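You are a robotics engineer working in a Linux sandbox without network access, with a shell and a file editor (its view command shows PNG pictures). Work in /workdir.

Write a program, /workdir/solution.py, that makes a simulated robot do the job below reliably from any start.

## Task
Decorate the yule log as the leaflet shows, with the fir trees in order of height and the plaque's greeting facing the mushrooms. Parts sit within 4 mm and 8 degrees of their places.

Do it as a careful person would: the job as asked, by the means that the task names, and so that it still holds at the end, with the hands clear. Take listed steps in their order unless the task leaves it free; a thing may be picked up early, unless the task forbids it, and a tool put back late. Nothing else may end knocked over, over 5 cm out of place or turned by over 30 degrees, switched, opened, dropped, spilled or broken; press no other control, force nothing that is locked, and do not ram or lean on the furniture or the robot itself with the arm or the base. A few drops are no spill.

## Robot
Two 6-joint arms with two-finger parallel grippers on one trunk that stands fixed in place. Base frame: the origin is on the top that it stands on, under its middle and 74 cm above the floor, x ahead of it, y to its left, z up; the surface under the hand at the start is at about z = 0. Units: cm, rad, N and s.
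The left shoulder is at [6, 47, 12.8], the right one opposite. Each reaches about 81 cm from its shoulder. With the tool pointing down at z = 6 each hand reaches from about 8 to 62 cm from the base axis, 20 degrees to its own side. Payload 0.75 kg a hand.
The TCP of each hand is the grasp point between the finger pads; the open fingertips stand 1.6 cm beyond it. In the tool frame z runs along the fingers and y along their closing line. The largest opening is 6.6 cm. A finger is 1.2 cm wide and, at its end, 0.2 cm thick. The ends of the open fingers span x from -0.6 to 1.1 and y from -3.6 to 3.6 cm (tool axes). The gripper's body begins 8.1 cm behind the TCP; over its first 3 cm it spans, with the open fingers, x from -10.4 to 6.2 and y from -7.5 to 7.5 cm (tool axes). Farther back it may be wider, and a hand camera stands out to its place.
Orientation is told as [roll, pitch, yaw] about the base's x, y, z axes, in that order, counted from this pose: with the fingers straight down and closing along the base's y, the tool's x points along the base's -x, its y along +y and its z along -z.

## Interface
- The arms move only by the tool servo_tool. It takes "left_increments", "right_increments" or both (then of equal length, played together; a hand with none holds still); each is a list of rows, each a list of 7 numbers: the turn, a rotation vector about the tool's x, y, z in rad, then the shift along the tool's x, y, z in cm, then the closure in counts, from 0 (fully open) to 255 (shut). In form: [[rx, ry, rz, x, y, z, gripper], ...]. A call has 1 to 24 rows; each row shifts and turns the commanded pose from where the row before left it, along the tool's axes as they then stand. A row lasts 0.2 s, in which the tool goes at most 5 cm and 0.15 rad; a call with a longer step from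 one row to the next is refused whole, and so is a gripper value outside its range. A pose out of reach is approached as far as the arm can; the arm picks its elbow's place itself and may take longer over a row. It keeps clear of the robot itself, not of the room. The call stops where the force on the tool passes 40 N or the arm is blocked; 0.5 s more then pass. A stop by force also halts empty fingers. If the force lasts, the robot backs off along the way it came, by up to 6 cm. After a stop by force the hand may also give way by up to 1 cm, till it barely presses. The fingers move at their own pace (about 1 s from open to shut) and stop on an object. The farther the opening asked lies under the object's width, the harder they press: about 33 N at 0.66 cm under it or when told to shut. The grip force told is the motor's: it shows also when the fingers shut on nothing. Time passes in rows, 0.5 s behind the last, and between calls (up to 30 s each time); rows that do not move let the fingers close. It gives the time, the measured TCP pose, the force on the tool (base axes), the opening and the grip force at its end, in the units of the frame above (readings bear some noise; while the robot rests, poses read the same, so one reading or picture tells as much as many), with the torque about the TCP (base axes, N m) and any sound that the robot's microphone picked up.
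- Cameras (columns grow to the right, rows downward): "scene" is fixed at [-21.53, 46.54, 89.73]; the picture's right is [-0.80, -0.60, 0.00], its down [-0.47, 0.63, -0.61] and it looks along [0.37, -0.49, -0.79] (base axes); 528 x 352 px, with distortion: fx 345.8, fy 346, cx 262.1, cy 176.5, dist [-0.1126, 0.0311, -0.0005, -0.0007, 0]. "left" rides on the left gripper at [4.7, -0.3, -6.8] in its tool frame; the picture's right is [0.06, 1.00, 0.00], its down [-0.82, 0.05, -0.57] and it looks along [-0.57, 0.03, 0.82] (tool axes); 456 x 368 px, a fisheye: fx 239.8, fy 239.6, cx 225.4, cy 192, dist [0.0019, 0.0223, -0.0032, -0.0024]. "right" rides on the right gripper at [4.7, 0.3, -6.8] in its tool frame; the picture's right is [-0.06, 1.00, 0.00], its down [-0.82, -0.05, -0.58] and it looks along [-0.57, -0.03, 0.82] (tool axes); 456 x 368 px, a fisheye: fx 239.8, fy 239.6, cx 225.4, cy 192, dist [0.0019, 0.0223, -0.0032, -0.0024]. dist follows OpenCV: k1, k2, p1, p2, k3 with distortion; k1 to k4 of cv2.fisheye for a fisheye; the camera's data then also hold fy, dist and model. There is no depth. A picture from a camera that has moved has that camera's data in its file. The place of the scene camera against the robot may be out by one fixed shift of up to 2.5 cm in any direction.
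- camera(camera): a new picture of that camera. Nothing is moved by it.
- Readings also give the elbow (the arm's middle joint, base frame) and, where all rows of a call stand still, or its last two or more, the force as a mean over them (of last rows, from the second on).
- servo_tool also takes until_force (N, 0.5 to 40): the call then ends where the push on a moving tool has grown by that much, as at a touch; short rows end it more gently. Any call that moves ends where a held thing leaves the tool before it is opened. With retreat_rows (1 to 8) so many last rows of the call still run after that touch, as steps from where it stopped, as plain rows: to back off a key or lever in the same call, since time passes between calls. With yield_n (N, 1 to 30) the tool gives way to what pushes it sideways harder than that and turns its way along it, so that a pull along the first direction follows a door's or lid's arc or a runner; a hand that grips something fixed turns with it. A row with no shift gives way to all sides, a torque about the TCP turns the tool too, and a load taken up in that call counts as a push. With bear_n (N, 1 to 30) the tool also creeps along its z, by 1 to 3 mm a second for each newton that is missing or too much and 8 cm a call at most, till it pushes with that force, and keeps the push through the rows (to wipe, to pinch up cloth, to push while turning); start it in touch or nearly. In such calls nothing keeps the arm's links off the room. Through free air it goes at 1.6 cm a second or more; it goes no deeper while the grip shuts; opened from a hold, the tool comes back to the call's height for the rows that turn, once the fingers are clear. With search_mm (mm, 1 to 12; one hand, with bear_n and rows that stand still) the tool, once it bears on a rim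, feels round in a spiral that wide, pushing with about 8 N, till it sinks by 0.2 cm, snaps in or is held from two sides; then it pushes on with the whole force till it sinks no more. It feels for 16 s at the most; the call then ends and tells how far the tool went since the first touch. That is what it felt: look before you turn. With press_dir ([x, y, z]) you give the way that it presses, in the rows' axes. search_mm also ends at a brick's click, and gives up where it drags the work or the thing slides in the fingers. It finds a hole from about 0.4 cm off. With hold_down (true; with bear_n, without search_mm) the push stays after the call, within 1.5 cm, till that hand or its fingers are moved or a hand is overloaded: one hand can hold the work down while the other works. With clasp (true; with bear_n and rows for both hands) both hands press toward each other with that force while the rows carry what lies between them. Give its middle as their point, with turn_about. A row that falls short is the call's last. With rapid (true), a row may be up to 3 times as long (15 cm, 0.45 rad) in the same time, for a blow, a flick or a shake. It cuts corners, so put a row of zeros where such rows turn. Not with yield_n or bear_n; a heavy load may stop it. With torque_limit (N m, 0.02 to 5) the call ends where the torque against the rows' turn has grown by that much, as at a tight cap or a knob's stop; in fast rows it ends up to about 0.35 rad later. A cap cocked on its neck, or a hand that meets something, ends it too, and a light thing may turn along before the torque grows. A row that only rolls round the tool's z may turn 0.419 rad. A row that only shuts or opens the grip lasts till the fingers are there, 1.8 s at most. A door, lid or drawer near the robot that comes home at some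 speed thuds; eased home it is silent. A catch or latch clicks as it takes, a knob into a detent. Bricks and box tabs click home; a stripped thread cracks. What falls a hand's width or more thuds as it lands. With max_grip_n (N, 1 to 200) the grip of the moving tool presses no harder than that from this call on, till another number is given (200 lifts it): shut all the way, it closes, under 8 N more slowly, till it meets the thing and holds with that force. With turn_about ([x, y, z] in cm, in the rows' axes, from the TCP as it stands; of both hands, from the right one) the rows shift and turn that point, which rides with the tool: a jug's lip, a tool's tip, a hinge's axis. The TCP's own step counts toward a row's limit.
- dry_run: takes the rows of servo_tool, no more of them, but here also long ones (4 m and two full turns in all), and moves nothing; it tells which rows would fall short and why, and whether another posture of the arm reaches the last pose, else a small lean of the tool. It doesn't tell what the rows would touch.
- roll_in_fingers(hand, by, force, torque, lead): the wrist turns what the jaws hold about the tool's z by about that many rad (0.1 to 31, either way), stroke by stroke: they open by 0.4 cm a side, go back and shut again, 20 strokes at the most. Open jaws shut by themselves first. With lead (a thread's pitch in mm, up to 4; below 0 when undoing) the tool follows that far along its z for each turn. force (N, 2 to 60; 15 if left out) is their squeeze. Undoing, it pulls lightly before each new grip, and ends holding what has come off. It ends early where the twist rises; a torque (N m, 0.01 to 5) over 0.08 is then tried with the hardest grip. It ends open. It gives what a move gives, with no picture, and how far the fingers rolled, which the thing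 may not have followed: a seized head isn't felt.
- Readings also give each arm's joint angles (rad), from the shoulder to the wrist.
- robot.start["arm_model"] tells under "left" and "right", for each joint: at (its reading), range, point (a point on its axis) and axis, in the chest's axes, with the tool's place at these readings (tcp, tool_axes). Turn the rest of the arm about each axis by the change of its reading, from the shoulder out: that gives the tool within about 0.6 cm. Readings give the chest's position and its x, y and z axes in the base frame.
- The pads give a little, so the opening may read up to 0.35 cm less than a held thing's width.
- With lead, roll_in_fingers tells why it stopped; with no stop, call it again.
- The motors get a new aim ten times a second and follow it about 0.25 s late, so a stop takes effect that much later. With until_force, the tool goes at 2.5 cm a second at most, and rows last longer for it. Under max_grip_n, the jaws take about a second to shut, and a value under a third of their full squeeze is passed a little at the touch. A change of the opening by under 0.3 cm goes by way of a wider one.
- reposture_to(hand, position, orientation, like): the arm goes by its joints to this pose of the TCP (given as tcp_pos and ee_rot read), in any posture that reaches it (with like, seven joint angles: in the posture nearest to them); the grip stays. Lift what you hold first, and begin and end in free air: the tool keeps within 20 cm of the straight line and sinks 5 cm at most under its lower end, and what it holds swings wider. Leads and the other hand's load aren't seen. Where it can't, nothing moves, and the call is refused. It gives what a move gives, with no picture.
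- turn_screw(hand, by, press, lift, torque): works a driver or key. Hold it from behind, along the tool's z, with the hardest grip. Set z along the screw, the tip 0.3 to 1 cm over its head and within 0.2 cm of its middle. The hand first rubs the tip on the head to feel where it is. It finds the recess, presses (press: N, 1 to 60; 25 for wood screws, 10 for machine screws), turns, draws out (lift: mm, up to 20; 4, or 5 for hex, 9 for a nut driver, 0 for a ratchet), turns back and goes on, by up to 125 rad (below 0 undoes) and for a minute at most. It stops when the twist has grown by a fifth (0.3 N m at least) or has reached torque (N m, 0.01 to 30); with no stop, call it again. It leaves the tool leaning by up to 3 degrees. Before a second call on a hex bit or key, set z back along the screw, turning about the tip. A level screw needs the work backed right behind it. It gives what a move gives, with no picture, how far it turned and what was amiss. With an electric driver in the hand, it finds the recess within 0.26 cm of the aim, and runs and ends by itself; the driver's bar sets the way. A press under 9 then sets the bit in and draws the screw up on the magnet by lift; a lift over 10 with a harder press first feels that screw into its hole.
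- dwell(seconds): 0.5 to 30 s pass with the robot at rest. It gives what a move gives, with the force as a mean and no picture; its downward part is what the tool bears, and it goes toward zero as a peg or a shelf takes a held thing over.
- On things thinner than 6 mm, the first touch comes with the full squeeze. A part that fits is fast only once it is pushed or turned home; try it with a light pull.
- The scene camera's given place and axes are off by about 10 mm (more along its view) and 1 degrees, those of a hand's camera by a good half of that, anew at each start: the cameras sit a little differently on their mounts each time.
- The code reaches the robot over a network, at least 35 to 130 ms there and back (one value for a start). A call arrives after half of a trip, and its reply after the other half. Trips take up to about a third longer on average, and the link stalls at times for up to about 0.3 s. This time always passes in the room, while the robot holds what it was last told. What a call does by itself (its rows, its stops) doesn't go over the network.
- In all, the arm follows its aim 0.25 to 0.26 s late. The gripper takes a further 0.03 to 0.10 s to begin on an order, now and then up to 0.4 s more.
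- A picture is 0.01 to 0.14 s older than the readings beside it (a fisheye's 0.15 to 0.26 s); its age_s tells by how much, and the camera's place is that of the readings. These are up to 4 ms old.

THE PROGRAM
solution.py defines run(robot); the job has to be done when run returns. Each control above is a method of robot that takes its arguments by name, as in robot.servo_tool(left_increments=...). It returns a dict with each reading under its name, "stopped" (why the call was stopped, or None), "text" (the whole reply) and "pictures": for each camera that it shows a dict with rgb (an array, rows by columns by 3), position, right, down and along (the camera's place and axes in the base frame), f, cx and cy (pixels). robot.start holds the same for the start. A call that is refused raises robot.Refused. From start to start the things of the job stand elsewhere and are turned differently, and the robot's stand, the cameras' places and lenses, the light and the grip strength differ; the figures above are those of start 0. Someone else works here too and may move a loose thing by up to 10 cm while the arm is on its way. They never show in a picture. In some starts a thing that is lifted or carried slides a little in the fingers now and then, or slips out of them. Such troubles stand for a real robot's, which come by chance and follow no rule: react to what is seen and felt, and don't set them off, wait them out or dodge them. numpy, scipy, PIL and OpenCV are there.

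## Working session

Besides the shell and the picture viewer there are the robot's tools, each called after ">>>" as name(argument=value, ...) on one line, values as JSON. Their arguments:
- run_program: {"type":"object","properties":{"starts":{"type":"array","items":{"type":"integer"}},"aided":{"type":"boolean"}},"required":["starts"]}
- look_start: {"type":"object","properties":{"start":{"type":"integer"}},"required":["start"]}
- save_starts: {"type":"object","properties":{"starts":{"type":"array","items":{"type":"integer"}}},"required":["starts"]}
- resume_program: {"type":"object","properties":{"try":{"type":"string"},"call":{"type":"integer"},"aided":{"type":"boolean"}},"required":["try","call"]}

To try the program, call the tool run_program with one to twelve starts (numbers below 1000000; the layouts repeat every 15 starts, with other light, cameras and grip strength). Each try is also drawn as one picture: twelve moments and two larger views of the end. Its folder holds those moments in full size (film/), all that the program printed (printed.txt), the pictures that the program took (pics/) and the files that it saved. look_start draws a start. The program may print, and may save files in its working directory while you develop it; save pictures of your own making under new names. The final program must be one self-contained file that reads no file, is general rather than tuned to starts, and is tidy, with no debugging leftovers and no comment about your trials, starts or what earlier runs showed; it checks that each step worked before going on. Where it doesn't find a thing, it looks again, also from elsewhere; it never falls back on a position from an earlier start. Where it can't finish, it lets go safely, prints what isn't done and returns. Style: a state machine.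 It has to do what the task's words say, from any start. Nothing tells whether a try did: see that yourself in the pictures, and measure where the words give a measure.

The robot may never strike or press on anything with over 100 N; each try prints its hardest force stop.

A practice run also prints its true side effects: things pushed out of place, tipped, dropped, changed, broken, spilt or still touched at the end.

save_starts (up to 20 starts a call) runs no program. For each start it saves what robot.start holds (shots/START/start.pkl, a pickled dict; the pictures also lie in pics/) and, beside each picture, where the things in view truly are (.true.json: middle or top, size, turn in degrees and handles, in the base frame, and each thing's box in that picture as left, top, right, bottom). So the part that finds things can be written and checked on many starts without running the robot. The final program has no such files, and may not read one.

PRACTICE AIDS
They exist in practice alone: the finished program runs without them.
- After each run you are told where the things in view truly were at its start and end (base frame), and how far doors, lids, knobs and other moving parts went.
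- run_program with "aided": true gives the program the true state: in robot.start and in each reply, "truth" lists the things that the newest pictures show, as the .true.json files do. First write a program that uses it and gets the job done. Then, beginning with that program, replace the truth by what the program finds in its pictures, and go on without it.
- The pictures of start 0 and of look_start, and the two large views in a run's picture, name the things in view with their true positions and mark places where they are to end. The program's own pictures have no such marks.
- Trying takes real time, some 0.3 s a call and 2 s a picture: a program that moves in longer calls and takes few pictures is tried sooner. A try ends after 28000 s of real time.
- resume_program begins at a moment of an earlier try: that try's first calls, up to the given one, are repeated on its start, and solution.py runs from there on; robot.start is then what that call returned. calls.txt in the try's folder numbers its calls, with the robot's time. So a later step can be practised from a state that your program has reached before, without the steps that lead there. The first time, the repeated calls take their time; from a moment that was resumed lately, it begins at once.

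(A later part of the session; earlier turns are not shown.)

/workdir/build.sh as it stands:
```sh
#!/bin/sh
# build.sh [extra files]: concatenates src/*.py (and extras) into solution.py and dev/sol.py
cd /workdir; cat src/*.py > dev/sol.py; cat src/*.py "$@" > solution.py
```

View /workdir/dev/m123.png

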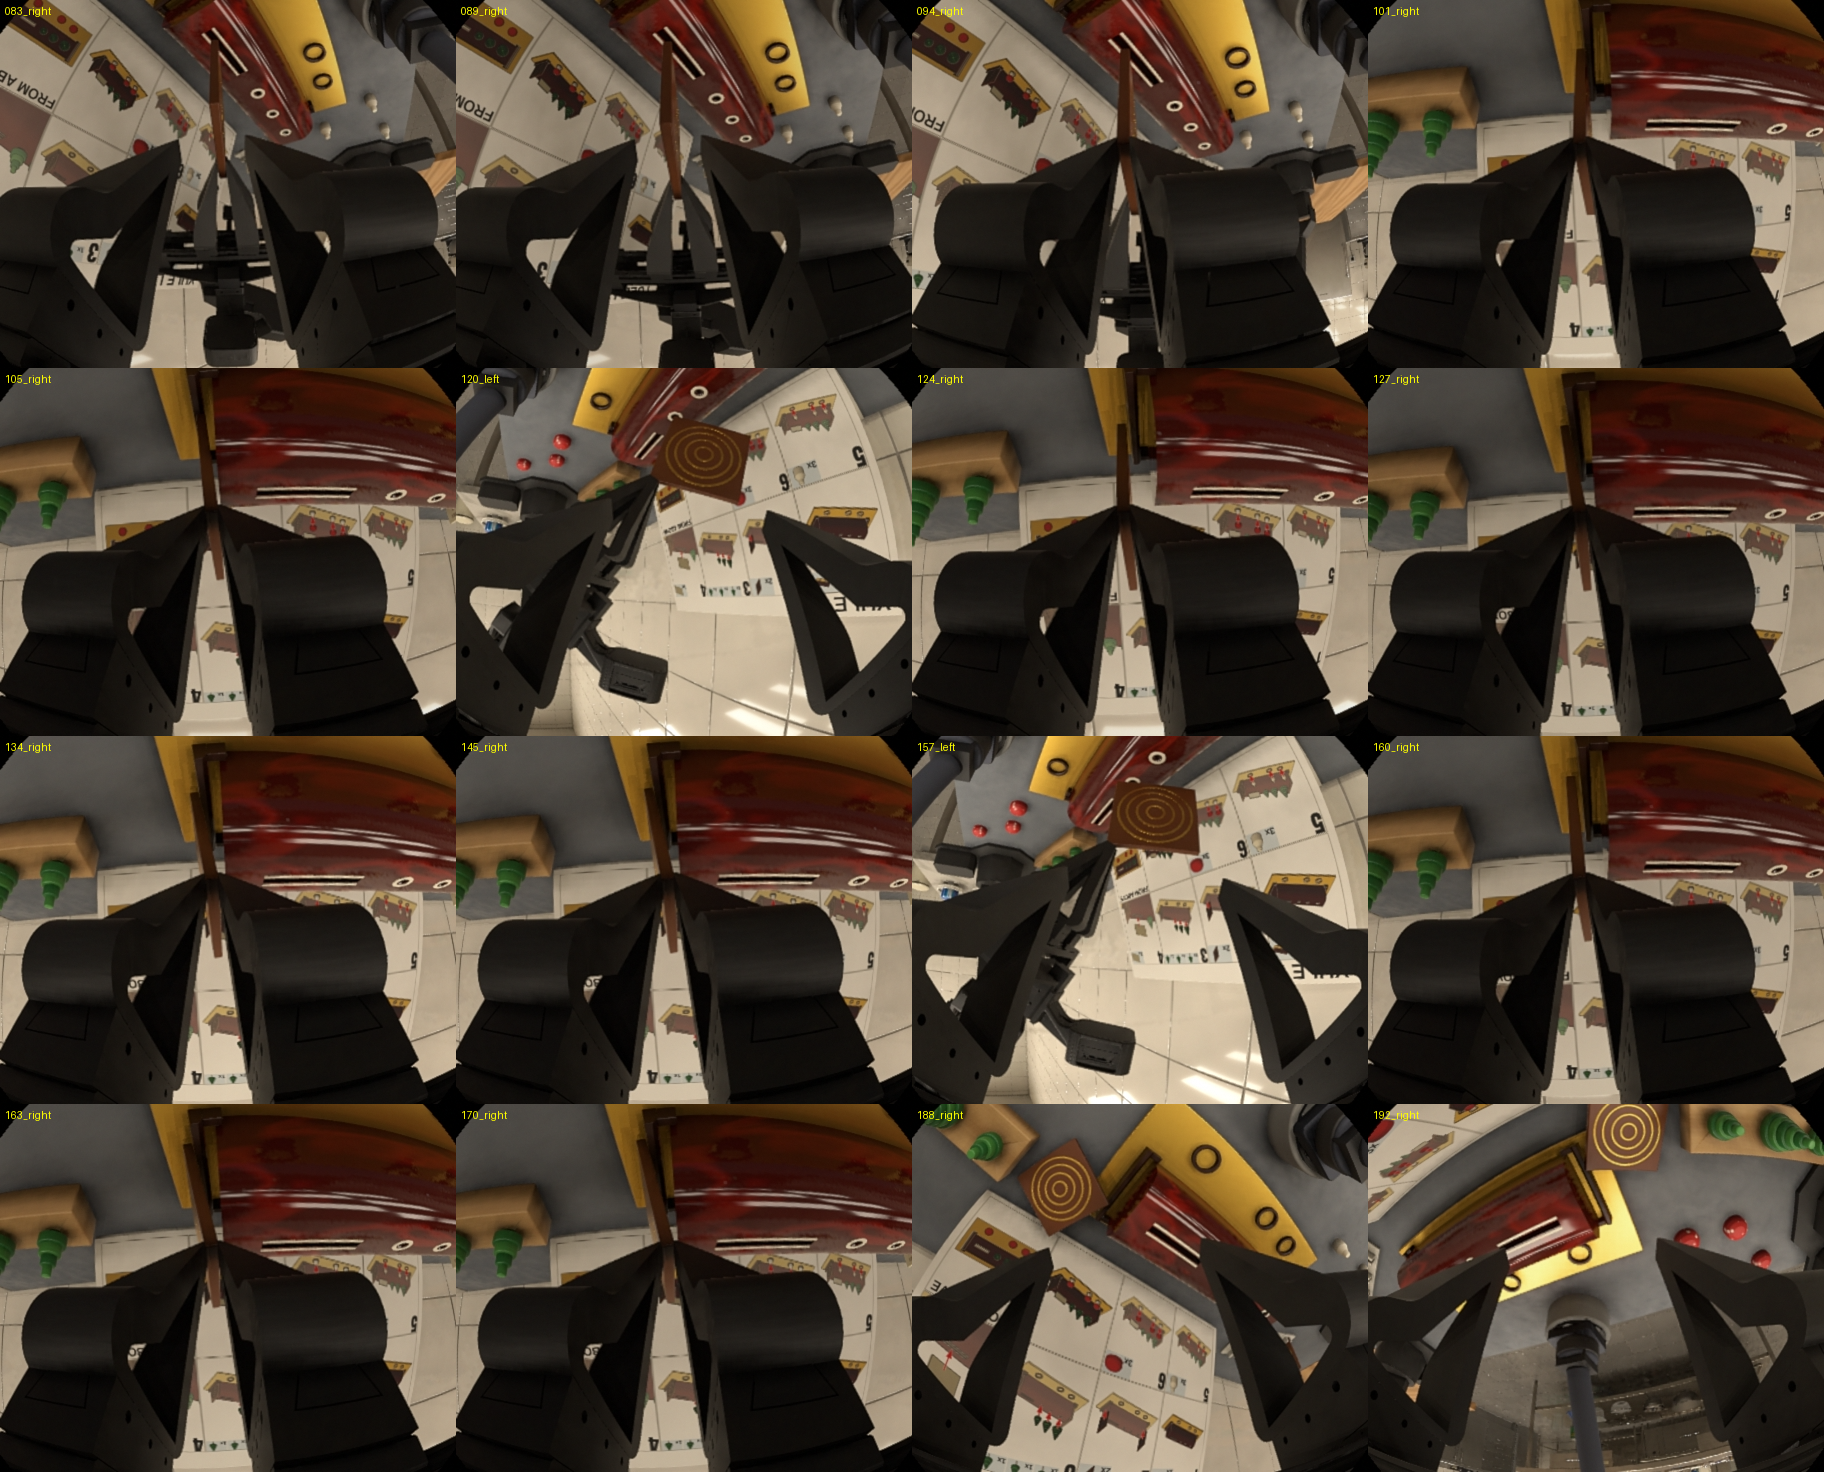

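```bash
cd /workdir && cat dev/trace.py && ./build.sh dev/trace.py
```

```text
# ---- dev tracing
import pickle, traceback, time
DEV = dict(pics=[], log=[], job=None, moves=[], time=0, state='', truth={})
def _say(*a):
    s = ' '.join(str(x) for x in a); DEV['log'].append(s)
np.set_printoptions(precision=2, suppress=True, linewidth=200)
class _Spy:
    def __init__(self, robot): self.r = robot; self.last = None
    def __getattr__(self, k): return getattr(self.r, k)
    def camera(self, **k): self.last = self.r.camera(**k); return self.last
    def servo_tool(self, **k):
        r = self.r.servo_tool(**k); DEV['time'] = r['time']
        odd = [l for l in r['text'].split('\n') if any(w in l.lower() for w in ('sound', 'heard', 'thud', 'click', 'short', 'left the'))]
        if r['stopped'] or odd: _say('  !!', [l[:330] for l in odd[:1]] or r['stopped'])
        return r
_look0 = Hand.look
def _look(self):
    p = _look0(self); r = self.robot.last; d = r["pictures"][self.name]; j = DEV['job']
    p.number = len(DEV['pics'])
    DEV['pics'].append(dict(data=d, hand=self.name, q=self.q.copy(), aim=self.aim.copy(), gap=self.gap, truth=r.get('truth'), state=DEV['state'], seat=j.seat.name if j.seat else None,
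                            things=[(_shape_name(t.shape), t.pose.copy()) for t in j.things()], load=self.load and (_shape_name(self.load.shape), self.load.pose.copy()),
                            other=(j.other(self).q.copy(), j.other(self).gap), fits=[]))
    msg = f'  pic {p.number} {self.name} tcp {self.pose[:3,3]} gap {self.gap}'
    if r.get('truth') and j.part is not None:
        c = self.carried().middle if self.load else j.part.middle
        t = min(r['truth'], key=lambda x: np.linalg.norm(np.array(x['centre']) - c))
        lg = [x for x in r['truth'] if x['name'] == 'yule log']
        if lg: DEV['truth']['log'] = flat_pose(*lg[0]['centre'][:2], np.radians(lg[0]['yaw'] + 90))
        msg += f" believed {c} truth {t['name'].split()[-1]} {t['centre']} yaw {t['yaw']} tilt {t['tilt']}"
        if DEV['state'] not in ('fetch', 'views', 'hand_over', 'survey') and 'log' in DEV['truth']: msg += f" onlog {apply(inverse(DEV['truth']['log']), t['centre'])}"
    if DEV['state'] != 'survey': _say(msg)
    return p
Hand.look = _look
def _shape_name(s):
    for k, v in globals().items():
        if v is s: return k
    return f'TREES[{TREES.index(s)}]'
_fit = Fit.__init__
def _fit2(self, picture, thing, *a, **k):
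    _fit(self, picture, thing, *a, **k)
    if hasattr(picture, 'number') and not DEV.get('quiet') and DEV['state'] not in ('survey',) and thing.shape.kind != 'finger edges':
        DEV['pics'][picture.number]['fits'].append((_shape_name(thing.shape), self.pose.copy()))
        _say(f'    fit {thing.shape.kind} {self.matched}/{self.expected} mm {10*self.twist[:3]} deg {np.degrees(self.twist[3:])}')
Fit.__init__ = _fit2
_follow = Arm.follow
def _follow2(self, path, *a, **k):
    before = self.pose; q0 = self.q.copy(); st = self.friction.state.copy()
    try: _follow(self, path, *a, **k)
    finally:
        g = self.chain.true_pose(path[-1]); n = self.pose
        DEV['moves'].append((self.name, q0, np.array(path), self.q.copy(), st, k.get('free', a[0] if a else True), bool(self.load), DEV['state']))
        if DEV['state'] != 'survey': _say(f'  move {self.name} {len(path)} by {g[:3,3]-before[:3,3]} miss mm {10*(n[:3,3]-g[:3,3])} deg {np.degrees(np.linalg.norm(to_twist(inverse(g)@n)[3:])):.1f}')
Arm.follow = _follow2
_aim = Job.aim_at_seat
def _aim2(self, hand):
    _aim(self, hand); c = hand.carried(); T = self.seat.local @ inverse(self.moves[0].target) @ c.pose
    _say(f"    => onlog {apply(T, [0, 0, c.shape.height / 2])} lean {np.degrees(lean_of(T)):.1f}")
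Job.aim_at_seat = _aim2
_lett = lettering
def lettering(*a):
    r = _lett(*a); _say('    lettering', a[2], r); return r
def run(robot):
    job = DEV['job'] = Job(_Spy(robot)); state = job.survey; t0 = time.process_time()
    try:
        while state:
            DEV['state'] = state.__name__; _say('==', state.__name__, job.seat.name if job.seat else '', f'cpu {time.process_time()-t0:.0f} t', DEV['time'])
            try: state = state()
            except (Trouble, robot.Refused) as e:
                _say('## TROUBLE', state.__name__, job.seat.name if job.seat else '', e); print(state.__name__, job.seat.name if job.seat else '', str(e)[-45:])
                state = None if state == job.finish else job.recover
    except Exception:
        _say(traceback.format_exc()); print(traceback.format_exc()[-200:])
    open('trace.txt', 'w').write('\n'.join(DEV['log']) + '\n')
    pickle.dump(dict(start=robot.start, pics=DEV['pics'], moves=DEV['moves'], cal={h.name: (h.eye.mount, h.eye.gain, h.chain.calibration) for h in job.hands}), open('log.pkl', 'wb'))
```

>>> run_program(starts=[123,114,116], aided=true)

```text
start 123: the program ran to its end; ended at 947 s after 459 calls; force stops 0; side effects: none; picture: runs/046_start123/film.png
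truly, at the start (base frame, cm): chocolate end plate middle [26.2, 36.7, 4.6], turned -69.0 degrees; chocolate end plate middle [28.2, 31.5, 4.6], turned -69.0 degrees; greeting plaque middle [30.2, 26.4, 2.7], turned 21.0 degrees; tall fir tree middle [20.0, -30.9, 4.8], turned 76.0 degrees; medium fir tree middle [18.3, -37.2, 4.3], turned 76.0 degrees; small fir tree middle [21.6, -24.5, 3.9], turned 76.0 degrees; mushroom stem middle [1.2, 30.7, 1.7], turned 54.0 degrees; mushroom cap middle [7.6, -19.1, 0.9], turned 126.0 degrees; mushroom stem middle [13.8, 24.5, 1.7], turned 68.0 degrees; mushroom cap middle [7.4, -26.2, 0.9], turned 77.0 degrees; mushroom stem middle [4.2, 19.5, 1.7], turned 120.0 degrees; mushroom cap middle [-0.1, -30.8, 0.9], turned 75.0 degrees; yule log leaflet middle [35.9, -3.6, 14.5], turned -93.0 degrees; chocolate rack middle [28.2, 31.5, 0.9], turned -69.0 degrees; yule log middle [16.5, 2.8, 3.8], turned -90.0 degrees; tree block middle [20.0, -30.9, 1.5], turned -104.0 degrees
truly, at the end (base frame, cm): chocolate end plate middle [19.0, 15.5, 4.8], turned -90.0 degrees; chocolate end plate middle [19.0, -10.1, 4.8], turned 90.0 degrees; greeting plaque middle [19.1, -4.6, 8.5], turned -90.0 degrees; tall fir tree middle [19.1, 12.0, 9.4], turned -130.0 degrees; medium fir tree middle [19.1, 6.9, 8.9], turned -1.0 degrees; small fir tree middle [19.1, 2.3, 8.5], turned -111.0 degrees; mushroom cap middle [11.6, -5.7, 4.3], turned -75.0 degrees; mushroom stem middle [11.5, -5.8, 2.5], turned -152.0 degrees; mushroom cap middle [11.1, 5.2, 4.3], turned 57.0 degrees; mushroom stem middle [11.2, 5.2, 2.5], turned 151.0 degrees; mushroom cap middle [11.5, 11.3, 4.3], turned -136.0 degrees; tree block middle [20.1, -30.9, 1.5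], turned -105.0 degrees; chocolate rack middle [28.2, 31.6, 0.9], turned -69.0 degrees; yule log leaflet middle [35.9, -3.6, 14.5], turned -93.0 degrees; yule log middle [16.5, 2.7, 3.8], turned -90.0 degrees
The yule log is decorated.

start 114: the program ran to its end; ended at 1267 s after 604 calls; force stops 0; side effects: none; picture: runs/046_start114/film.png
truly, at the start (base frame, cm): chocolate end plate middle [28.7, 30.8, 4.6], turned -69.0 degrees; chocolate end plate middle [30.6, 25.6, 4.6], turned -69.0 degrees; greeting plaque middle [32.6, 20.5, 2.7], turned 21.0 degrees; tall fir tree middle [21.7, -31.7, 4.8], turned 92.0 degrees; medium fir tree middle [21.9, -38.2, 4.3], turned 92.0 degrees; small fir tree middle [21.5, -25.1, 3.9], turned 92.0 degrees; mushroom stem middle [0.3, 32.1, 1.7], turned 94.0 degrees; mushroom cap middle [2.0, -19.2, 0.9], turned 87.0 degrees; mushroom stem middle [15.7, 23.4, 1.7], turned 85.0 degrees; mushroom cap middle [10.3, -33.0, 0.9], turned 121.0 degrees; mushroom stem middle [3.0, 19.6, 1.7], turned 96.0 degrees; mushroom cap middle [0.4, -29.8, 0.9], turned 112.0 degrees; yule log leaflet middle [34.3, -9.8, 14.5], turned -87.0 degrees; yule log middle [16.5, -2.2, 3.8], turned -90.0 degrees; tree block middle [21.7, -31.7, 1.5], turned -88.0 degrees; chocolate rack middle [30.6, 25.6, 0.9], turned -69.0 degrees
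truly, at the end (base frame, cm): chocolate end plate middle [19.1, 11.0, 4.8], turned -89.0 degrees; chocolate end plate middle [19.4, -14.6, 4.8], turned -89.0 degrees; greeting plaque middle [19.3, -9.1, 8.5], turned -90.0 degrees; tall fir tree middle [19.1, 7.5, 9.4], turned -100.0 degrees; medium fir tree middle [19.2, 2.4, 8.9], turned -79.0 degrees; small fir tree middle [19.2, -2.1, 8.5], turned -160.0 degrees; mushroom stem middle [11.7, -10.3, 2.5], turned 6.0 degrees; mushroom cap middle [11.2, 0.7, 4.3], turned 6.0 degrees; mushroom stem middle [11.3, 0.6, 2.5], turned 86.0 degrees; mushroom cap middle [11.8, -10.3, 4.3], turned -128.0 degrees; mushroom stem middle [11.5, 6.6, 2.5], turned 127.0 degrees; mushroom cap middle [11.5, 6.7, 4.3], turned -137.0 degrees; tree block middle [21.6, -31.8, 1.5], turned -88.0 degrees; chocolate rack middle [30.7, 25.4, 0.9], turned -68.0 degrees; yule log leaflet middle [34.3, -9.8, 14.5], turned -87.0 degrees; yule log middle [16.6, -1.8, 3.8], turned -89.0 degrees
inspect left cap the right end plate does not sit in its place
The yule log is decorated.

start 116: the program ran to its end; ended at 980 s after 479 calls; force stops 0; side effects: none; picture: runs/046_start116/film.png
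truly, at the start (base frame, cm): chocolate end plate middle [16.8, 35.2, 4.6], turned -72.0 degrees; chocolate end plate middle [18.4, 29.9, 4.6], turned -72.0 degrees; greeting plaque middle [20.1, 24.7, 2.7], turned 18.0 degrees; tall fir tree middle [20.1, -31.7, 4.8], turned 85.0 degrees; medium fir tree middle [19.5, -38.3, 4.3], turned 85.0 degrees; small fir tree middle [20.7, -25.1, 3.9], turned 85.0 degrees; mushroom stem middle [2.5, 32.4, 1.7], turned 69.0 degrees; mushroom cap middle [3.9, -24.3, 0.9], turned 110.0 degrees; mushroom stem middle [7.8, 26.6, 1.7], turned 62.0 degrees; mushroom cap middle [10.0, -29.1, 0.9], turned 120.0 degrees; mushroom stem middle [5.0, 13.8, 1.7], turned 128.0 degrees; mushroom cap middle [0.1, -34.2, 0.9], turned 65.0 degrees; yule log leaflet middle [34.0, -7.8, 14.5], turned -92.0 degrees; yule log middle [16.5, -2.2, 3.8], turned -90.0 degrees; chocolate rack middle [18.4, 29.9, 0.9], turned -72.0 degrees; tree block middle [20.1, -31.7, 1.5], turned -95.0 degrees
truly, at the end (base frame, cm): chocolate end plate middle [19.2, -15.2, 4.8], turned -90.0 degrees; chocolate end plate middle [19.1, 10.5, 4.8], turned -90.0 degrees; greeting plaque middle [19.1, -9.6, 8.5], turned -90.0 degrees; tall fir tree middle [19.1, 6.9, 9.4], turned -100.0 degrees; medium fir tree middle [19.1, 1.8, 8.9], turned 20.0 degrees; small fir tree middle [19.1, -2.7, 8.5], turned -170.0 degrees; mushroom stem middle [11.5, -10.8, 2.5], turned -61.0 degrees; mushroom cap middle [11.3, 0.0, 4.3], turned 20.0 degrees; mushroom stem middle [11.2, 0.1, 2.5], turned 152.0 degrees; mushroom cap middle [11.5, 6.3, 4.3], turned 170.0 degrees; mushroom cap middle [11.5, -10.8, 4.3], turned 135.0 degrees; tree block middle [20.1, -31.9, 1.5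], turned -96.0 degrees; chocolate rack middle [18.4, 30.1, 0.9], turned -72.0 degrees; yule log leaflet middle [34.0, -7.8, 14.5], turned -92.0 degrees; yule log middle [16.5, -2.3, 3.8], turned -90.0 degrees
The yule log is decorated.
```

```bash
cd /workdir; for s in 123 114; do echo "#### $s"; awk '/^== fetch/{n++} n==1' runs/046_start$s/trace.txt | cut -c1-175 | sed 's/  */ /g' | head -90; done
```

```text
#### 123
== fetch right end plate cpu 22 t 78.6
 move right 7 by [ 6.83 -6.23 1.76] miss mm [-1.82 -0.85 0.53] deg 0.5
 move left 6 by [ 12.17 2.29 -10.47] miss mm [0.85 2.48 0.6 ] deg 1.1
 pic 18 left tcp [24.5 30.62 13.22] gap 2.79 believed [27.86 31.67 4.6 ] truth plate [28.2, 31.5, 4.6] yaw -69.0 tilt 0
 fit plate 62/74 mm [-1.06 -0.81 0.24] deg [ 0.11 -0.05 0.83]
 fit plate 63/74 mm [-1.01 -0.83 0.21] deg [ 0.1 -0.05 0.81]
 fit plate 62/73 mm [-1.08 -0.8 0.25] deg [ 0.11 -0.05 0.84]
 fit plate 63/74 mm [-1.03 -0.83 0.21] deg [ 0.1 -0.05 0.8 ]
 fit plate 65/74 mm [0.04 0.61 0.02] deg [ 0.51 -0.03 0.08]
 move left 2 by [ 0.13 -0.15 -3.03] miss mm [1.17 2.54 1.76] deg 0.4
 move left 1 by [-0.12 -0.25 -0.18] miss mm [ 0.71 -0.66 0.45] deg 0.4
 pic 19 left tcp [24.66 30.38 10.26] gap 2.79 believed [28.04 31.8 4.62] truth plate [28.2, 31.5, 4.6] yaw -69.0 tilt 0
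 fit plate 57/87 mm [1.52 0.47 0.19] deg [-0.1 0.01 1.21]
 fit plate 86/86 mm [ 1.36 -0.57 0.22] deg [-0.09 0.02 -0.23]
 fit plate 62/87 mm [ 1.37 -0.16 0.22] deg [-0.08 0.02 0.32]
 fit plate 85/86 mm [ 1.43 -0.55 0.2 ] deg [-0.09 0.02 -0.22]
 fit plate 73/86 mm [ 0.04 -0.12 -0.01] deg [-0.18 0.02 0.04]
 move left 1 by [ 0.12 0.09 -1.54] miss mm [ 1.2 1.41 -0.33] deg 0.5
 move left 1 by [-0.12 -0.14 0.03] miss mm [ 0.98 -0.23 -0.12] deg 0.3
 pic 20 left tcp [24.85 30.48 8.75] gap 0.51 believed [28.19 31.78 4.7 ] truth plate [28.2, 31.5, 4.6] yaw -69.0 tilt 0
 fit plate 54/61 mm [-0.01 -0.27 0.33] deg [-0.5 0.31 0.22]
 fit plate 60/61 mm [-0.03 -0.24 0.28] deg [-0.48 0.13 0.17]
 fit plate 54/61 mm [-0.02 -0.26 0.38] deg [-0.5 0.41 0.2 ]
 fit plate 60/61 mm [-0.05 -0.25 0.36] deg [-0.49 0.26 0.18]
 move left 4 by [-0. -0. 2.44] miss mm [-1.11 0.38 0.03] deg 0.3
== show right end plate cpu 23 t 117.2
 move left 20 by [ -8.86 -33.7 7.88] miss mm [-0.66 -1.04 -3.15] deg 0.8
 move right 7 by [-3.71 20.6 -0.86] miss mm [ 0.99 -1.15 -2.14] deg 0.6
 pic 21 right tcp [ 14.13 -13.62 24.99] gap 6.62 believed [28.19 31.8 4.65] truth rack [28.2, 31.5, 0.9] yaw -69.0 tilt 0 onlog [11.7 28.7 0.9]
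 fit plate 78/106 mm [ 3.61 -1. 1.94] deg [ 0.2 -0.76 0.1 ]
 fit plate 98/106 mm [ 3.68 -0.64 2.04] deg [ 0.21 -0.77 0.35]
 fit plate 76/106 mm [ 3.68 -1.15 1.86] deg [0.22 7.05 0.13]
 fit plate 99/106 mm [ 3.85 -0.55 2.09] deg [0.26 7.03 0.38]
 fit plate 81/106 mm [ 3.43 -1.18 1.84] deg [ 0.14 -8.54 0.04]
 fit plate 74/106 mm [1.37 0.21 1.51] deg [-0.63 -3.08 -0.26]
 fit plate 33/109 mm [ 6. -0.75 5.3 ] deg [ 0.01 -0.49 -0.1 ]
 fit plate 60/108 mm [ 3.38 -1.13 0.98] deg [-0.04 -1.22 0.12]
 fit plate 51/104 mm [1.35 1.12 2.75] deg [-0.36 -0.18 0.03]
 fit plate 74/105 mm [ 0.24 -0.88 1.45] deg [0.09 1.52 0.2 ]
 fit plate 78/106 mm [ 0. -0.05 0.05] deg [ 0.1 -0.01 -0.13]
 move right 7 by [ 3.87 -20.38 1.01] miss mm [-0.6 0.55 1.52] deg 1.0
== hand_over right end plate cpu 24 t 134.0
 move left 21 by [0.96 1.34 0.73] miss mm [0.85 0.07 1.95] deg 0.6
 pic 22 left tcp [16.91 -1.97 19.7 ] gap 0.51 believed [15.17 -5.05 15.21] truth plate [15.5, -5.1, 15.0] yaw 151.0 tilt 4
 fit plate 72/93 mm [ 0.91 -0.06 1.12] deg [-0.24 0.11 -0.11]
 fit plate 81/94 mm [ 0.92 -0.05 1.05] deg [-0.25 0.12 -0.19]
 fit plate 72/86 mm [-2.73 -0.08 -1.26] deg [-0.21 -0.17 -0.09]
 fit plate 77/84 mm [-2.74 -0.12 -1.23] deg [-0.22 -0.12 -0.07]
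 move right 9 by [-5.72 23.76 -3.15] miss mm [ 1.38 -1.31 -3.46] deg 0.7
 pic 23 right tcp [ 12.31 -10.36 22.67] gap 2.8 believed [28.19 31.8 4.65] truth rack [28.2, 31.5, 0.9] yaw -69.0 tilt 0
 fit plate 82/104 mm [-1.94 0.85 -0.95] deg [-0.01 0.05 -0.26]
 move right 2 by [ 0.92 1.8 -2.21] miss mm [-1.03 -1.05 0.05] deg 0.2
 move right 1 by [ 0.1 0.11 -0. ] miss mm [-0.15 -0.35 -0.02] deg 0.2
 pic 24 right tcp [13.14 -8.63 20.47] gap 2.8 believed [28.19 31.8 4.65] truth rack [28.2, 31.5, 0.9] yaw -69.0 tilt 0
 fit plate 93/117 mm [ 0.51 -0.11 1.41] deg [ 0.25 0.27 -0.18]
 move right 1 by [ 0.42 0.77 -1.11] miss mm [ 1.23 -0.75 2.44] deg 0.6
 move right 1 by [-0.12 0.07 -0.24] miss mm [-0.2 -0.29 0.06] deg 0.1
 pic 25 right tcp [13.56 -7.92 19.37] gap 0.49 believed [15.28 -5.03 15.12] truth plate [15.4, -5.1, 15.1] yaw 150.0 tilt 4
 fit plate 63/100 mm [-0.15 0.05 0.11] deg [-0.33 -0.36 -0.06]
 fit plate 81/100 mm [-0.19 0. 0.12] deg [-0.22 -0.34 0.05]
 fit plate 76/100 mm [2.33 0.06 1.4 ] deg [-0.2 -2.78 0.01]
 fit plate 96/100 mm [2.32 0.07 1.43] deg [-0.18 -2.78 0.11]
 move left 1 by [0. 0. 0.] miss mm [-0.82 0.11 0.91] deg 0.3
 move left 3 by [1.82 3.19 2.61] miss mm [-1.9 0.41 0.76] deg 0.5
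 move left 11 by [-0.43 32.78 3.43] miss mm [-0.39 -0.48 0.06] deg 0.5
== carry right end plate cpu 25 t 166.1
 move right 12 by [ 1.39 -2.93 -7.15] miss mm [ 1.44 -1.5 -1.37] deg 0.6
 pic 26 right tcp [ 15.1 -10.99 12.1 ] gap 0.49 believed [ 18.74 -11.02 7.93] truth plate [18.8, -11.1, 7.9] yaw 90.0 tilt 7 onlog [ 2.3 -13.9 7.9]
 fit plate 83/102 mm [-0.06 0.04 0.06] deg [-0.22 -0.08 -0.11]
 fit plate 95/102 mm [-0.05 0.04 0.05] deg [-0.28 -0.07 -0.11]
 fit plate 83/103 mm [-0.09 0.01 0.16] deg [-0.26 -0.13 -0.12]
 fit plate 98/103 mm [-0.08 0.01 0.13] deg [-0.33 -0.13 -0.13]
 fit log 196/212 mm [ 1.24 -1.16 1.17] deg [-0.26 -0.01 -0.43]
 => onlog [ 2.4 -13.84 7.82] lean 6.4
 move right 2 by [-0.04 0.99 -0.36] miss mm [-0.52 0.63 -0.1 ] deg 0.3
== insert right end plate cpu 26 t 172.6
 move right 1 by [ 0.05 -0.06 -0.39] miss mm [ 0.4 0.46 -1.24] deg 0.1
 pic 27 right tcp [15.1 -9.95 11.24] gap 0.49 believed [18.77 -9.99 7.09] truth plate [18.8, -10.0, 7.1] yaw 90.0 tilt 7 onlog [ 2.3 -12.8 7.1]
 fit plate 65/77 mm [ 0.06 -0.03 -0.05] deg [ 0.02 0.03 -0.08]
 fit plate 75/77 mm [ 0.06 -0.06 -0.06] deg [ 0.04 0.02 -0.06]
 fit plate 65/76 mm [ 0.08 -0.02 -0.11] deg [ 0.02 0.04 -0.09]
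 fit plate 74/76 mm [ 0.08 -0.03 -0.11] deg [ 0.08 0.03 -0.08]
 fit log 211/213 mm [-0.05 0.21 1.04] deg [-0.19 0.13 0.12]
 => onlog [ 2.39 -12.85 6.98] lean 6.8
 move right 1 by [-0.02 -0. -0.25] miss mm [ 0.81 -0.39 -1.82] deg 0.4
 move right 1 by [-0.08 0.04 0.18] miss mm [ 0.51 -0.07 -1.81] deg 0.3
 move right 1 by [-0.05 0.01 0.18] miss mm [ 0.99 -0.37 -1.03] deg 0.4
 move right 1 by [-0.1 0.04 0.1 ] miss mm [ 0.84 -0.28 -1.24] deg 0.1
 move right 1 by [-0.08 0.03 0.12] miss mm [0.19 0.24 0.05] deg 0.3
 move right 2 by [-0.02 -0.02 -0.28] miss mm [ 0.59 -0.2 -0.13] deg 0.1
#### 114
== fetch right end plate cpu 21 t 80.5
 move right 7 by [ 6.53 -6.2 1.57] miss mm [-1.01 -1.32 -2.06] deg 0.6
 move left 7 by [ 14.94 -3.2 -11.04] miss mm [-1.47 0.9 -0.3 ] deg 0.4
 pic 18 left tcp [27.43 24.78 13.14] gap 2.77 believed [30.98 25.96 4.6 ] truth plate [30.6, 25.6, 4.6] yaw -69.0 tilt 0
 fit plate 82/83 mm [-0.34 -0.32 0.22] deg [-0.01 -0.25 0.76]
 fit plate 82/83 mm [-0.34 -0.32 0.22] deg [-0.01 -0.25 0.76]
 fit plate 76/76 mm [-1.67 -0.19 0.81] deg [ 0.15 -0.08 1.18]
 fit plate 76/76 mm [-1.67 -0.19 0.81] deg [ 0.15 -0.08 1.18]
 fit plate 76/76 mm [0.08 0.48 0.1 ] deg [ 0.41 -0.13 0.32]
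 move left 2 by [ 0.37 0.07 -2.94] miss mm [-0.91 0.14 -0.16] deg 0.4
 pic 19 left tcp [27.74 24.85 10.19] gap 2.77 believed [31.21 26.16 4.62] truth plate [30.6, 25.6, 4.6] yaw -69.0 tilt 0
 fit plate 90/106 mm [ 2.67 -0.09 0.52] deg [ 0.2 -0.11 -0.06]
 fit plate 92/106 mm [ 2.5 -0.12 0.56] deg [ 0.18 -0.11 -0.04]
 fit plate 86/91 mm [1.44 0.06 0.72] deg [ 0.15 -0. 0.4 ]
 fit plate 92/106 mm [ 2.5 -0.12 0.56] deg [ 0.18 -0.11 -0.04]
 fit plate 86/91 mm [ 0.07 0.39 -0.04] deg [0.14 0.01 0.37]
 move left 1 by [ 0.31 0.08 -1.44] miss mm [ 1.09 0.57 -0.12] deg 0.2
 move left 1 by [-0.11 -0.06 0.01] miss mm [ 0.11 1.07 -0.36] deg 0.4
 pic 20 left tcp [28.1 25.04 8.7 ] gap 0.53 believed [31.46 26.35 4.66] truth plate [30.6, 25.7, 4.6] yaw -69.0 tilt 1
 fit plate 60/67 mm [-0.59 0.3 0.06] deg [-1.06 0.04 -0.87]
 fit plate 64/67 mm [-0.62 0.32 0.01] deg [-1.05 -0.15 -0.88]
 fit plate 62/66 mm [-0.42 0.33 0.24] deg [-1.05 1.25 -1.03]
 fit plate 64/67 mm [-0.39 0.33 0.25] deg [-1.04 1.32 -1.04]
 move left 4 by [0. 0. 2.44] miss mm [-0.01 -0.16 -1.57] deg 0.2
== show right end plate cpu 22 t 116.8
 move left 19 by [-12.27 -28.23 8.01] miss mm [-1.5 1.09 -2.37] deg 0.4
 move right 8 by [-3.8 20.65 -0.63] miss mm [ 1.84 -1.4 -1.64] deg 1.2
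 pic 21 right tcp [ 14.41 -13.68 24.95] gap 6.6 believed [31.46 26.25 4.67] truth rack [30.6, 25.6, 0.9] yaw -69.0 tilt 0 onlog [14.1 27.8 0.9]
 fit plate 77/110 mm [ 0.8 -0.56 -2.97] deg [ 0.45 -0.95 0.41]
 fit plate 97/110 mm [ 0.83 -0.63 -2.99] deg [ 0.32 -0.85 0.51]
 fit plate 76/110 mm [ 0.84 -0.53 -2.92] deg [0.42 7.04 0.4 ]
 fit plate 84/109 mm [ 1.9 -0.93 -2.07] deg [-0.37 6.75 -0.02]
 fit plate 46/107 mm [ 2.43 0.17 -1.44] deg [-0.03 1.43 0.26]
 fit plate 64/107 mm [-2.1 0.31 -4.36] deg [-0.08 1.44 0.05]
 fit plate 40/112 mm [4.06 0.59 1.87] deg [0.15 6.37 0.04]
 fit plate 57/111 mm [ 2.02 -0.06 -1.51] deg [-0.01 0.91 0.14]
 fit plate 35/107 mm [ 1.68 -0.41 -1.26] deg [ 0.18 0.77 -0.15]
 fit plate 73/107 mm [ 0.45 -1.89 -2.77] deg [-0.09 -0.95 0.25]
 fit plate 74/109 mm [ 0.02 -0.1 0.09] deg [ 0.07 -0.05 -0.45]
 move right 7 by [ 3.59 -20.32 1.05] miss mm [-1. 1.5 0.51] deg 0.9
== hand_over right end plate cpu 23 t 133.6
 move left 21 by [0.97 1.01 0.14] miss mm [ 1.34 -0.9 -0.05] deg 0.5
 pic 22 left tcp [16.79 -2.23 18.91] gap 0.53 believed [15.17 -5.18 15.03] truth plate [14.7, -5.2, 14.7] yaw 149.0 tilt 1
 fit plate 71/94 mm [ 0.62 -0.44 0.78] deg [ 0.49 -0.07 0.81]
 fit plate 94/104 mm [ 0.22 -0.03 1.29] deg [-0.33 -0.27 0.1 ]
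 fit plate 74/94 mm [ 0.47 -0.46 0.97] deg [ 0.57 -0.18 0.92]
 fit plate 92/101 mm [ 0.4 -0.03 1.56] deg [-0.24 0.86 0.01]
 move right 8 by [-5.71 23.59 -3.14] miss mm [ 2.15 -1.37 -0.81] deg 1.3
 pic 23 right tcp [ 12.48 -10.53 22.82] gap 2.79 believed [31.46 26.25 4.67] truth rack [30.6, 25.6, 0.9] yaw -69.0 tilt 0
 fit plate 94/113 mm [ 2.78 -0.96 1.55] deg [ 0.39 0.06 -0.97]
 move right 2 by [ 0.22 1.58 -2.19] miss mm [1.19 0.13 0.23] deg 0.7
 move right 1 by [-0.12 -0.01 -0.02] miss mm [0.42 1.18 0.66] deg 0.5
 move right 1 by [-0.04 -0.12 -0.07] miss mm [-0.04 0.79 0.57] deg 0.3
 pic 24 right tcp [12.83 -8.95 20.65] gap 2.79 believed [31.46 26.25 4.67] truth rack [30.6, 25.6, 0.9] yaw -69.0 tilt 0
 fit plate 103/123 mm [ 0.47 -0.14 0.34] deg [ 0.22 -0.07 -0.22]
 move right 1 by [ 0.25 0.72 -1.21] miss mm [ 1.47 -0.61 0.22] deg 0.4
 move right 1 by [-0.15 0.06 -0.02] miss mm [ 1.4 0.39 -0.29] deg 0.4
 move right 1 by [-0.14 -0.04 0.03] miss mm [ 2.8 0.4 -0.26] deg 0.4
 move right 1 by [-0.28 -0.04 0.03] miss mm [1.18 0.42 0.14] deg 0.2
 pic 25 right tcp [13.2 -8.28 19.36] gap 0.52 believed [14.89 -5.62 15.04] truth plate [14.8, -5.3, 14.8] yaw 150.0 tilt 1
 fit plate 66/126 mm [-1.19 -0.19 -0.22] deg [-0.01 0.11 -0.12]
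 fit plate 83/119 mm [-0.3 -0.08 -1.45] deg [-0.07 0.33 -0.25]
 fit plate 67/126 mm [-2.89 -0.33 -1.15] deg [-0.04 1.71 0.12]
 fit plate 87/132 mm [-1.75 0.1 -2.61] deg [0.38 1.93 0.07]
 move left 1 by [0. 0. 0.] miss mm [1.03 0.29 1.15] deg 0.3
 move left 3 by [1.85 3.16 2.62] miss mm [ 1.12 1.25 -0.53] deg 0.4
 move left 11 by [-0.87 32.93 4.41] miss mm [-0.34 1.32 1.63] deg 0.6
== carry right end plate cpu 24 t 172.3
 move right 15 by [ 2.34 -7.44 -7.5 ] miss mm [ 1.85 -0.86 -1.98] deg 1.1
 pic 26 right tcp [ 15.75 -15.82 11.63] gap 0.52 believed [ 19.48 -15.95 7.82] truth plate [20.0, -16.4, 7.6] yaw 89.0 tilt 8 onlog [ 3.5 -14.2 7.6]
 fit plate 67/127 mm [ 0.1 -0.23 0.14] deg [ 0.2 -0.11 0.21]
 fit plate 89/127 mm [ 0.02 -0.27 0.23] deg [ 0.24 -0.12 0.14]
 fit plate 79/127 mm [-0.47 -0.3 0.98] deg [ 0.21 -0.32 0.27]
 fit plate 98/127 mm [-0.89 -0.32 1.56] deg [ 0.17 -0.43 0.1 ]
 fit log 118/146 mm [-2.8 0.77 1.43] deg [-0.25 -0.02 -0.82]
 => onlog [ 2.88 -14.11 7.66] lean 6.4
 move right 3 by [-0.51 1.19 -0.21] miss mm [ 0.94 -0.14 0.55] deg 0.5
== insert right end plate cpu 25 t 180.0
 move right 2 by [-0.09 0.01 -0.45] miss mm [0.98 0.85 1.17] deg 0.2
 pic 27 right tcp [ 15.37 -14.61 11.06] gap 0.52 believed [ 19.12 -14.74 7.24] truth plate [19.6, -15.1, 7.1] yaw 89.0 tilt 8 onlog [ 3.1 -12.9 7.1]
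 fit plate 56/119 mm [-0.04 -0.14 0.11] deg [ 0.34 -0.05 0.02]
 fit plate 91/118 mm [-0.2 -0.12 0.31] deg [ 0.53 -0.1 -0.09]
 fit plate 54/118 mm [-0.27 -0.17 0.45] deg [ 0.3 -0.14 0.04]
 fit plate 92/119 mm [-0.35 -0.09 0.54] deg [ 0.62 -0.15 -0.15]
 fit log 149/156 mm [-0.53 -0.03 1.11] deg [-0.38 0.02 -0.22]
 => onlog [ 2.54 -12.9 7.13] lean 6.6
 move right 1 by [-0.18 0.06 -0.26] miss mm [ 0.08 -0.36 0.41] deg 0.4
 move right 1 by [-0.01 0.04 -0.18] miss mm [-0.11 -0.37 0.35] deg 0.3
 move right 2 by [ 0.01 0.04 -0.3 ] miss mm [ 0.02 -0.07 0.31] deg 0.2
 move right 2 by [-0. 0.01 -0.32] miss mm [ 0.39 -0.02 0.75] deg 0.2
```

```bash
cd /workdir && awk '/^== insert/{n++} n==1' runs/046_start114/trace.txt | cut -c1-175 | sed 's/  */ /g' | sed -n 10,40p; echo ......; awk '/^== inspect/{n++} n==1' runs/046_start114/trace.txt | cut -c1-175 | sed 's/  */ /g' | grep -v "fit \(log\|tree\|cap\|plaque\|stem\)\|move" | head -60
```

```text
 move right 1 by [-0.18 0.06 -0.26] miss mm [ 0.08 -0.36 0.41] deg 0.4
 move right 1 by [-0.01 0.04 -0.18] miss mm [-0.11 -0.37 0.35] deg 0.3
 move right 2 by [ 0.01 0.04 -0.3 ] miss mm [ 0.02 -0.07 0.31] deg 0.2
 move right 2 by [-0. 0.01 -0.32] miss mm [ 0.39 -0.02 0.75] deg 0.2
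 move right 2 by [-0.04 0. -0.37] miss mm [-0.47 -0.71 -1.17] deg 0.1
 move right 2 by [-0.35 0.08 0.12] miss mm [ 0.8 -0.25 -0.07] deg 0.2
 move right 3 by [0.44 0.01 0.01] miss mm [-1.73 -0.13 0.29] deg 0.3
 move right 3 by [ 0.53 0.01 -0.05] miss mm [-1.57 -0.27 0.29] deg 0.5
 move right 2 by [ 0.31 0.02 -0.33] miss mm [-2.31 -0.17 1.92] deg 0.4
 move right 3 by [ 0.23 0.02 -0.51] miss mm [-1.35 0. 2.61] deg 0.5
 move right 3 by [ 0.13 -0. -0.58] miss mm [-1.33 -0.21 4.8 ] deg 0.5
== release right end plate cpu 26 t 205.2
 move right 1 by [0. 0. 0.] miss mm [0.18 0.01 0.2 ] deg 0.2
 move right 6 by [ 0. -0. 4.5] miss mm [ 0.55 1.1 -1.38] deg 0.2
== verify right end plate cpu 26 t 211.0
 pic 28 right tcp [ 15.79 -14.44 13.71] gap 1.62 believed [ 19.17 -14.79 4.8 ] truth plate [19.9, -15.1, 5.5] yaw 90.0 tilt 10 onlog [ 3.4 -12.9 5.5]
 fit log 144/144 mm [0.34 0.13 1.51] deg [-0.41 0.13 0.3 ]
 fit plate 59/107 mm [-0.05 0.17 -0.01] deg [-0.21 0. 0.07]
 fit plate 89/107 mm [-0.06 0.26 0. ] deg [-0.14 0.01 0.05]
 fit plate 59/107 mm [-0.64 0.59 0.01] deg [0.1 0.29 0.04]
 fit plate 90/107 mm [-0.41 0.34 0.15] deg [-0.07 0.25 0.01]
 fit plate 58/107 mm [-0.04 0.06 -0.01] deg [0.05 0.01 0.02]
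== choose right end plate cpu 26 t 211.0
== fetch left end plate cpu 26 t 211.0
 move right 10 by [ 2.21 -19.56 12.29] miss mm [-3.9 2.6 0.27] deg 1.2
 move left 9 by [ 8.12 -4.15 -12.74] miss mm [ 0.44 -2.03 -0.83] deg 0.4
 pic 29 left tcp [26.13 29.79 13.34] gap 2.84 believed [28.98 31.08 4.6 ] truth plate [28.7, 30.8, 4.6] yaw -69.0 tilt 0
 fit plate 72/84 mm [-1.37 -1.26 -0.88] deg [ 0.09 -0.01 0.6 ]
 fit plate 73/84 mm [-1.36 -1.25 -0.89] deg [ 0.1 -0.01 0.59]
 fit plate 72/84 mm [-1.36 -1.26 -0.88] deg [ 0.1 -0.01 0.59]
 fit plate 73/84 mm [-1.37 -1.25 -0.88] deg [ 0.1 -0.01 0.59]
......
== inspect left cap cpu 98 t 1032.3
 pic 104 left tcp [12.01 8.47 20.43] gap 6.59 believed [12.02 6.52 4.26] truth cap [11.6, 6.2, 4.3] yaw -137.0 tilt 0 onlog [-4.9 8.5 4.3]
 pic 105 right tcp [ 11.7 -12.42 19.96] gap 6.55 believed [12.02 6.52 4.26] truth cap [11.6, 6.2, 4.3] yaw -137.0 tilt 0 onlog [-4.9 8.5 4.3]
 fit plate 45/64 mm [-0.17 -0.02 -0.14] deg [ 0.08 -0.06 0.06]
 fit plate 63/64 mm [-0.17 0.11 -0.15] deg [ 0.13 -0.06 -0. ]
 fit plate 48/63 mm [ 0.24 0.16 -0.48] deg [ 0.3 -0.19 0.15]
 fit plate 62/63 mm [ 0.23 0.33 -0.51] deg [ 0.35 -0.18 -0.03]
 fit plate 46/64 mm [-0.01 0.04 -0.04] deg [0.03 0.01 0.03]
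 fit plate 13/17 mm [-0.63 -0.07 -0.51] deg [ 0.06 -0.32 0.01]
 fit plate 15/17 mm [-0.54 -0.14 -0.53] deg [ 0.13 -0.21 -0.03]
 fit plate 13/16 mm [-0.49 0.01 -0.78] deg [ 0.82 -1.56 -0.24]
 fit plate 16/16 mm [-0.13 -0.24 -0.91] deg [ 1.87 -1.34 -0.02]
 fit plate 14/16 mm [0.15 0.01 0.11] deg [-0.02 0.07 0.01]
 fit plate 11/23 mm [-0.94 -0.05 0.56] deg [ 0.03 -0.49 0.04]
 fit plate 12/23 mm [-0.94 -0.04 0.57] deg [ 0.02 -0.53 0.06]
 fit plate 18/23 mm [-1.46 0.26 3.11] deg [-1.62 -1.19 0.6 ]
 fit plate 19/22 mm [-0.34 0.44 1.72] deg [-2.32 -3.15 1.53]
 fit plate 18/23 mm [ 0.03 -0.01 -0.03] deg [-0.01 0.03 0.02]
 fit plate 35/65 mm [ 0.06 0.03 -0.15] deg [ 0.2 -0.18 0.39]
 fit plate 46/65 mm [ 0.09 -0.05 -0.14] deg [ 0.14 -0.18 0.41]
 fit plate 54/90 mm [-4.36 1.39 11.76] deg [0.11 5.96 0.15]
 fit plate 81/88 mm [-1.38 0.4 13.52] deg [-0.84 4.83 -0.22]
 fit plate 55/84 mm [-0.03 0.13 0.04] deg [0.07 0.03 0.14]
 pic 106 right tcp [ 15.28 -15.22 13.99] gap 6.55 believed [11.95 6.5 4.26] truth cap [11.6, 6.2, 4.3] yaw -137.0 tilt 0 onlog [-4.9 8.5 4.3]
 pic 107 right tcp [ 18.24 -18.67 14.1 ] gap 6.55 believed [11.95 6.5 4.26] truth cap [11.6, 6.2, 4.3] yaw -137.0 tilt 0 onlog [-4.9 8.5 4.3]
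 pic 108 right tcp [ 18.02 -11.14 14.27] gap 6.55 believed [11.95 6.5 4.26] truth cap [11.6, 6.2, 4.3] yaw -137.0 tilt 0 onlog [-4.9 8.5 4.3]
 fit plate 50/81 mm [-0.03 -0.1 0.08] deg [0.48 0.03 0.02]
 fit plate 60/81 mm [-0.03 -0.47 0.19] deg [ 0.22 0.08 -0.07]
 fit plate 49/82 mm [0.11 0.8 0.54] deg [1.14 0.15 0.02]
 fit plate 59/81 mm [-0.23 -1.54 0.45] deg [-0.57 0.28 0.37]
 fit plate 50/82 mm [-0.03 0.25 0.05] deg [0.17 0.05 0.1 ]
 fit plate 30/95 mm [-0.73 -0.15 0.58] deg [ 0.01 -0.24 -0.19]
 fit plate 46/95 mm [-0.87 0.41 0.83] deg [-0.52 -0.12 -0.21]
 fit plate 48/92 mm [-0.68 -0.27 -2.87] deg [-1.34 0.11 -7.32]
 fit plate 60/93 mm [-0.79 -0.9 0.07] deg [-2.52 -0.17 -1.71]
 fit plate 46/91 mm [-0.01 -0.03 -0.02] deg [-0. 0.03 -0.23]
 fit plate 23/78 mm [-0.84 -0.28 0.37] deg [ 0.28 -0.32 0.06]
 fit plate 29/78 mm [-0.78 -0.07 0.4 ] deg [ 0.09 -0.43 0.17]
 fit plate 62/83 mm [-11.53 -2.66 6.96] deg [-1.65 7.6 -2.44]
 fit plate 50/82 mm [-5.06 -0.06 5.67] deg [ 1.64 2.79 -2.24]
 fit plate 63/83 mm [-0.27 -0.1 -0.08] deg [-0.19 0.21 0.12]
## TROUBLE inspect left cap the right end plate does not sit in its place
== recover left cap cpu 102 t 1071.9
== choose left cap cpu 102 t 1085.9
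== search right end plate cpu 102 t 1085.9
 pic 109 right tcp [ 16.88 -16.59 19.21] gap 6.55
 pic 110 right tcp [ 22.02 -15.54 18.94] gap 6.55
 pic 111 right tcp [ 18.85 -12.16 18.89] gap 6.55
 pic 112 right tcp [ 18.81 -20.56 10.98] gap 6.55
 pic 113 right tcp [ 21.83 -18.69 11.83] gap 6.55
 pic 114 right tcp [ 20.61 -15.31 11.84] gap 6.56
 fit plate 74/98 mm [-2.85 -1.44 -0.18] deg [-1.72 -9.15 -0.42]
 fit plate 40/90 mm [-1.63 -1.6 0.26] deg [-1.6 -2.45 0.74]
 fit plate 75/103 mm [-3.06 -1.81 -0.04] deg [-1.89 -9.17 -0.23]
 fit plate 82/110 mm [-4.3 -5.5 1.09] deg [-6.64 -5.18 2.99]
 fit plate 75/101 mm [-0.1 -0.18 0.1 ] deg [-0. -0.06 0.01]
 fit plate 64/96 mm [0.45 1.5 0.03] deg [ 0.79 0.35 -1.28]
 fit plate 90/98 mm [ 0.43 1.45 -0.01] deg [ 0.79 0.32 -1.48]
 fit plate 67/95 mm [ 0.38 1.51 -0.03] deg [ 0.78 0.34 -1.27]
 fit plate 91/98 mm [0.4 1.51 0. ] deg [ 0.85 0.32 -1.43]
```

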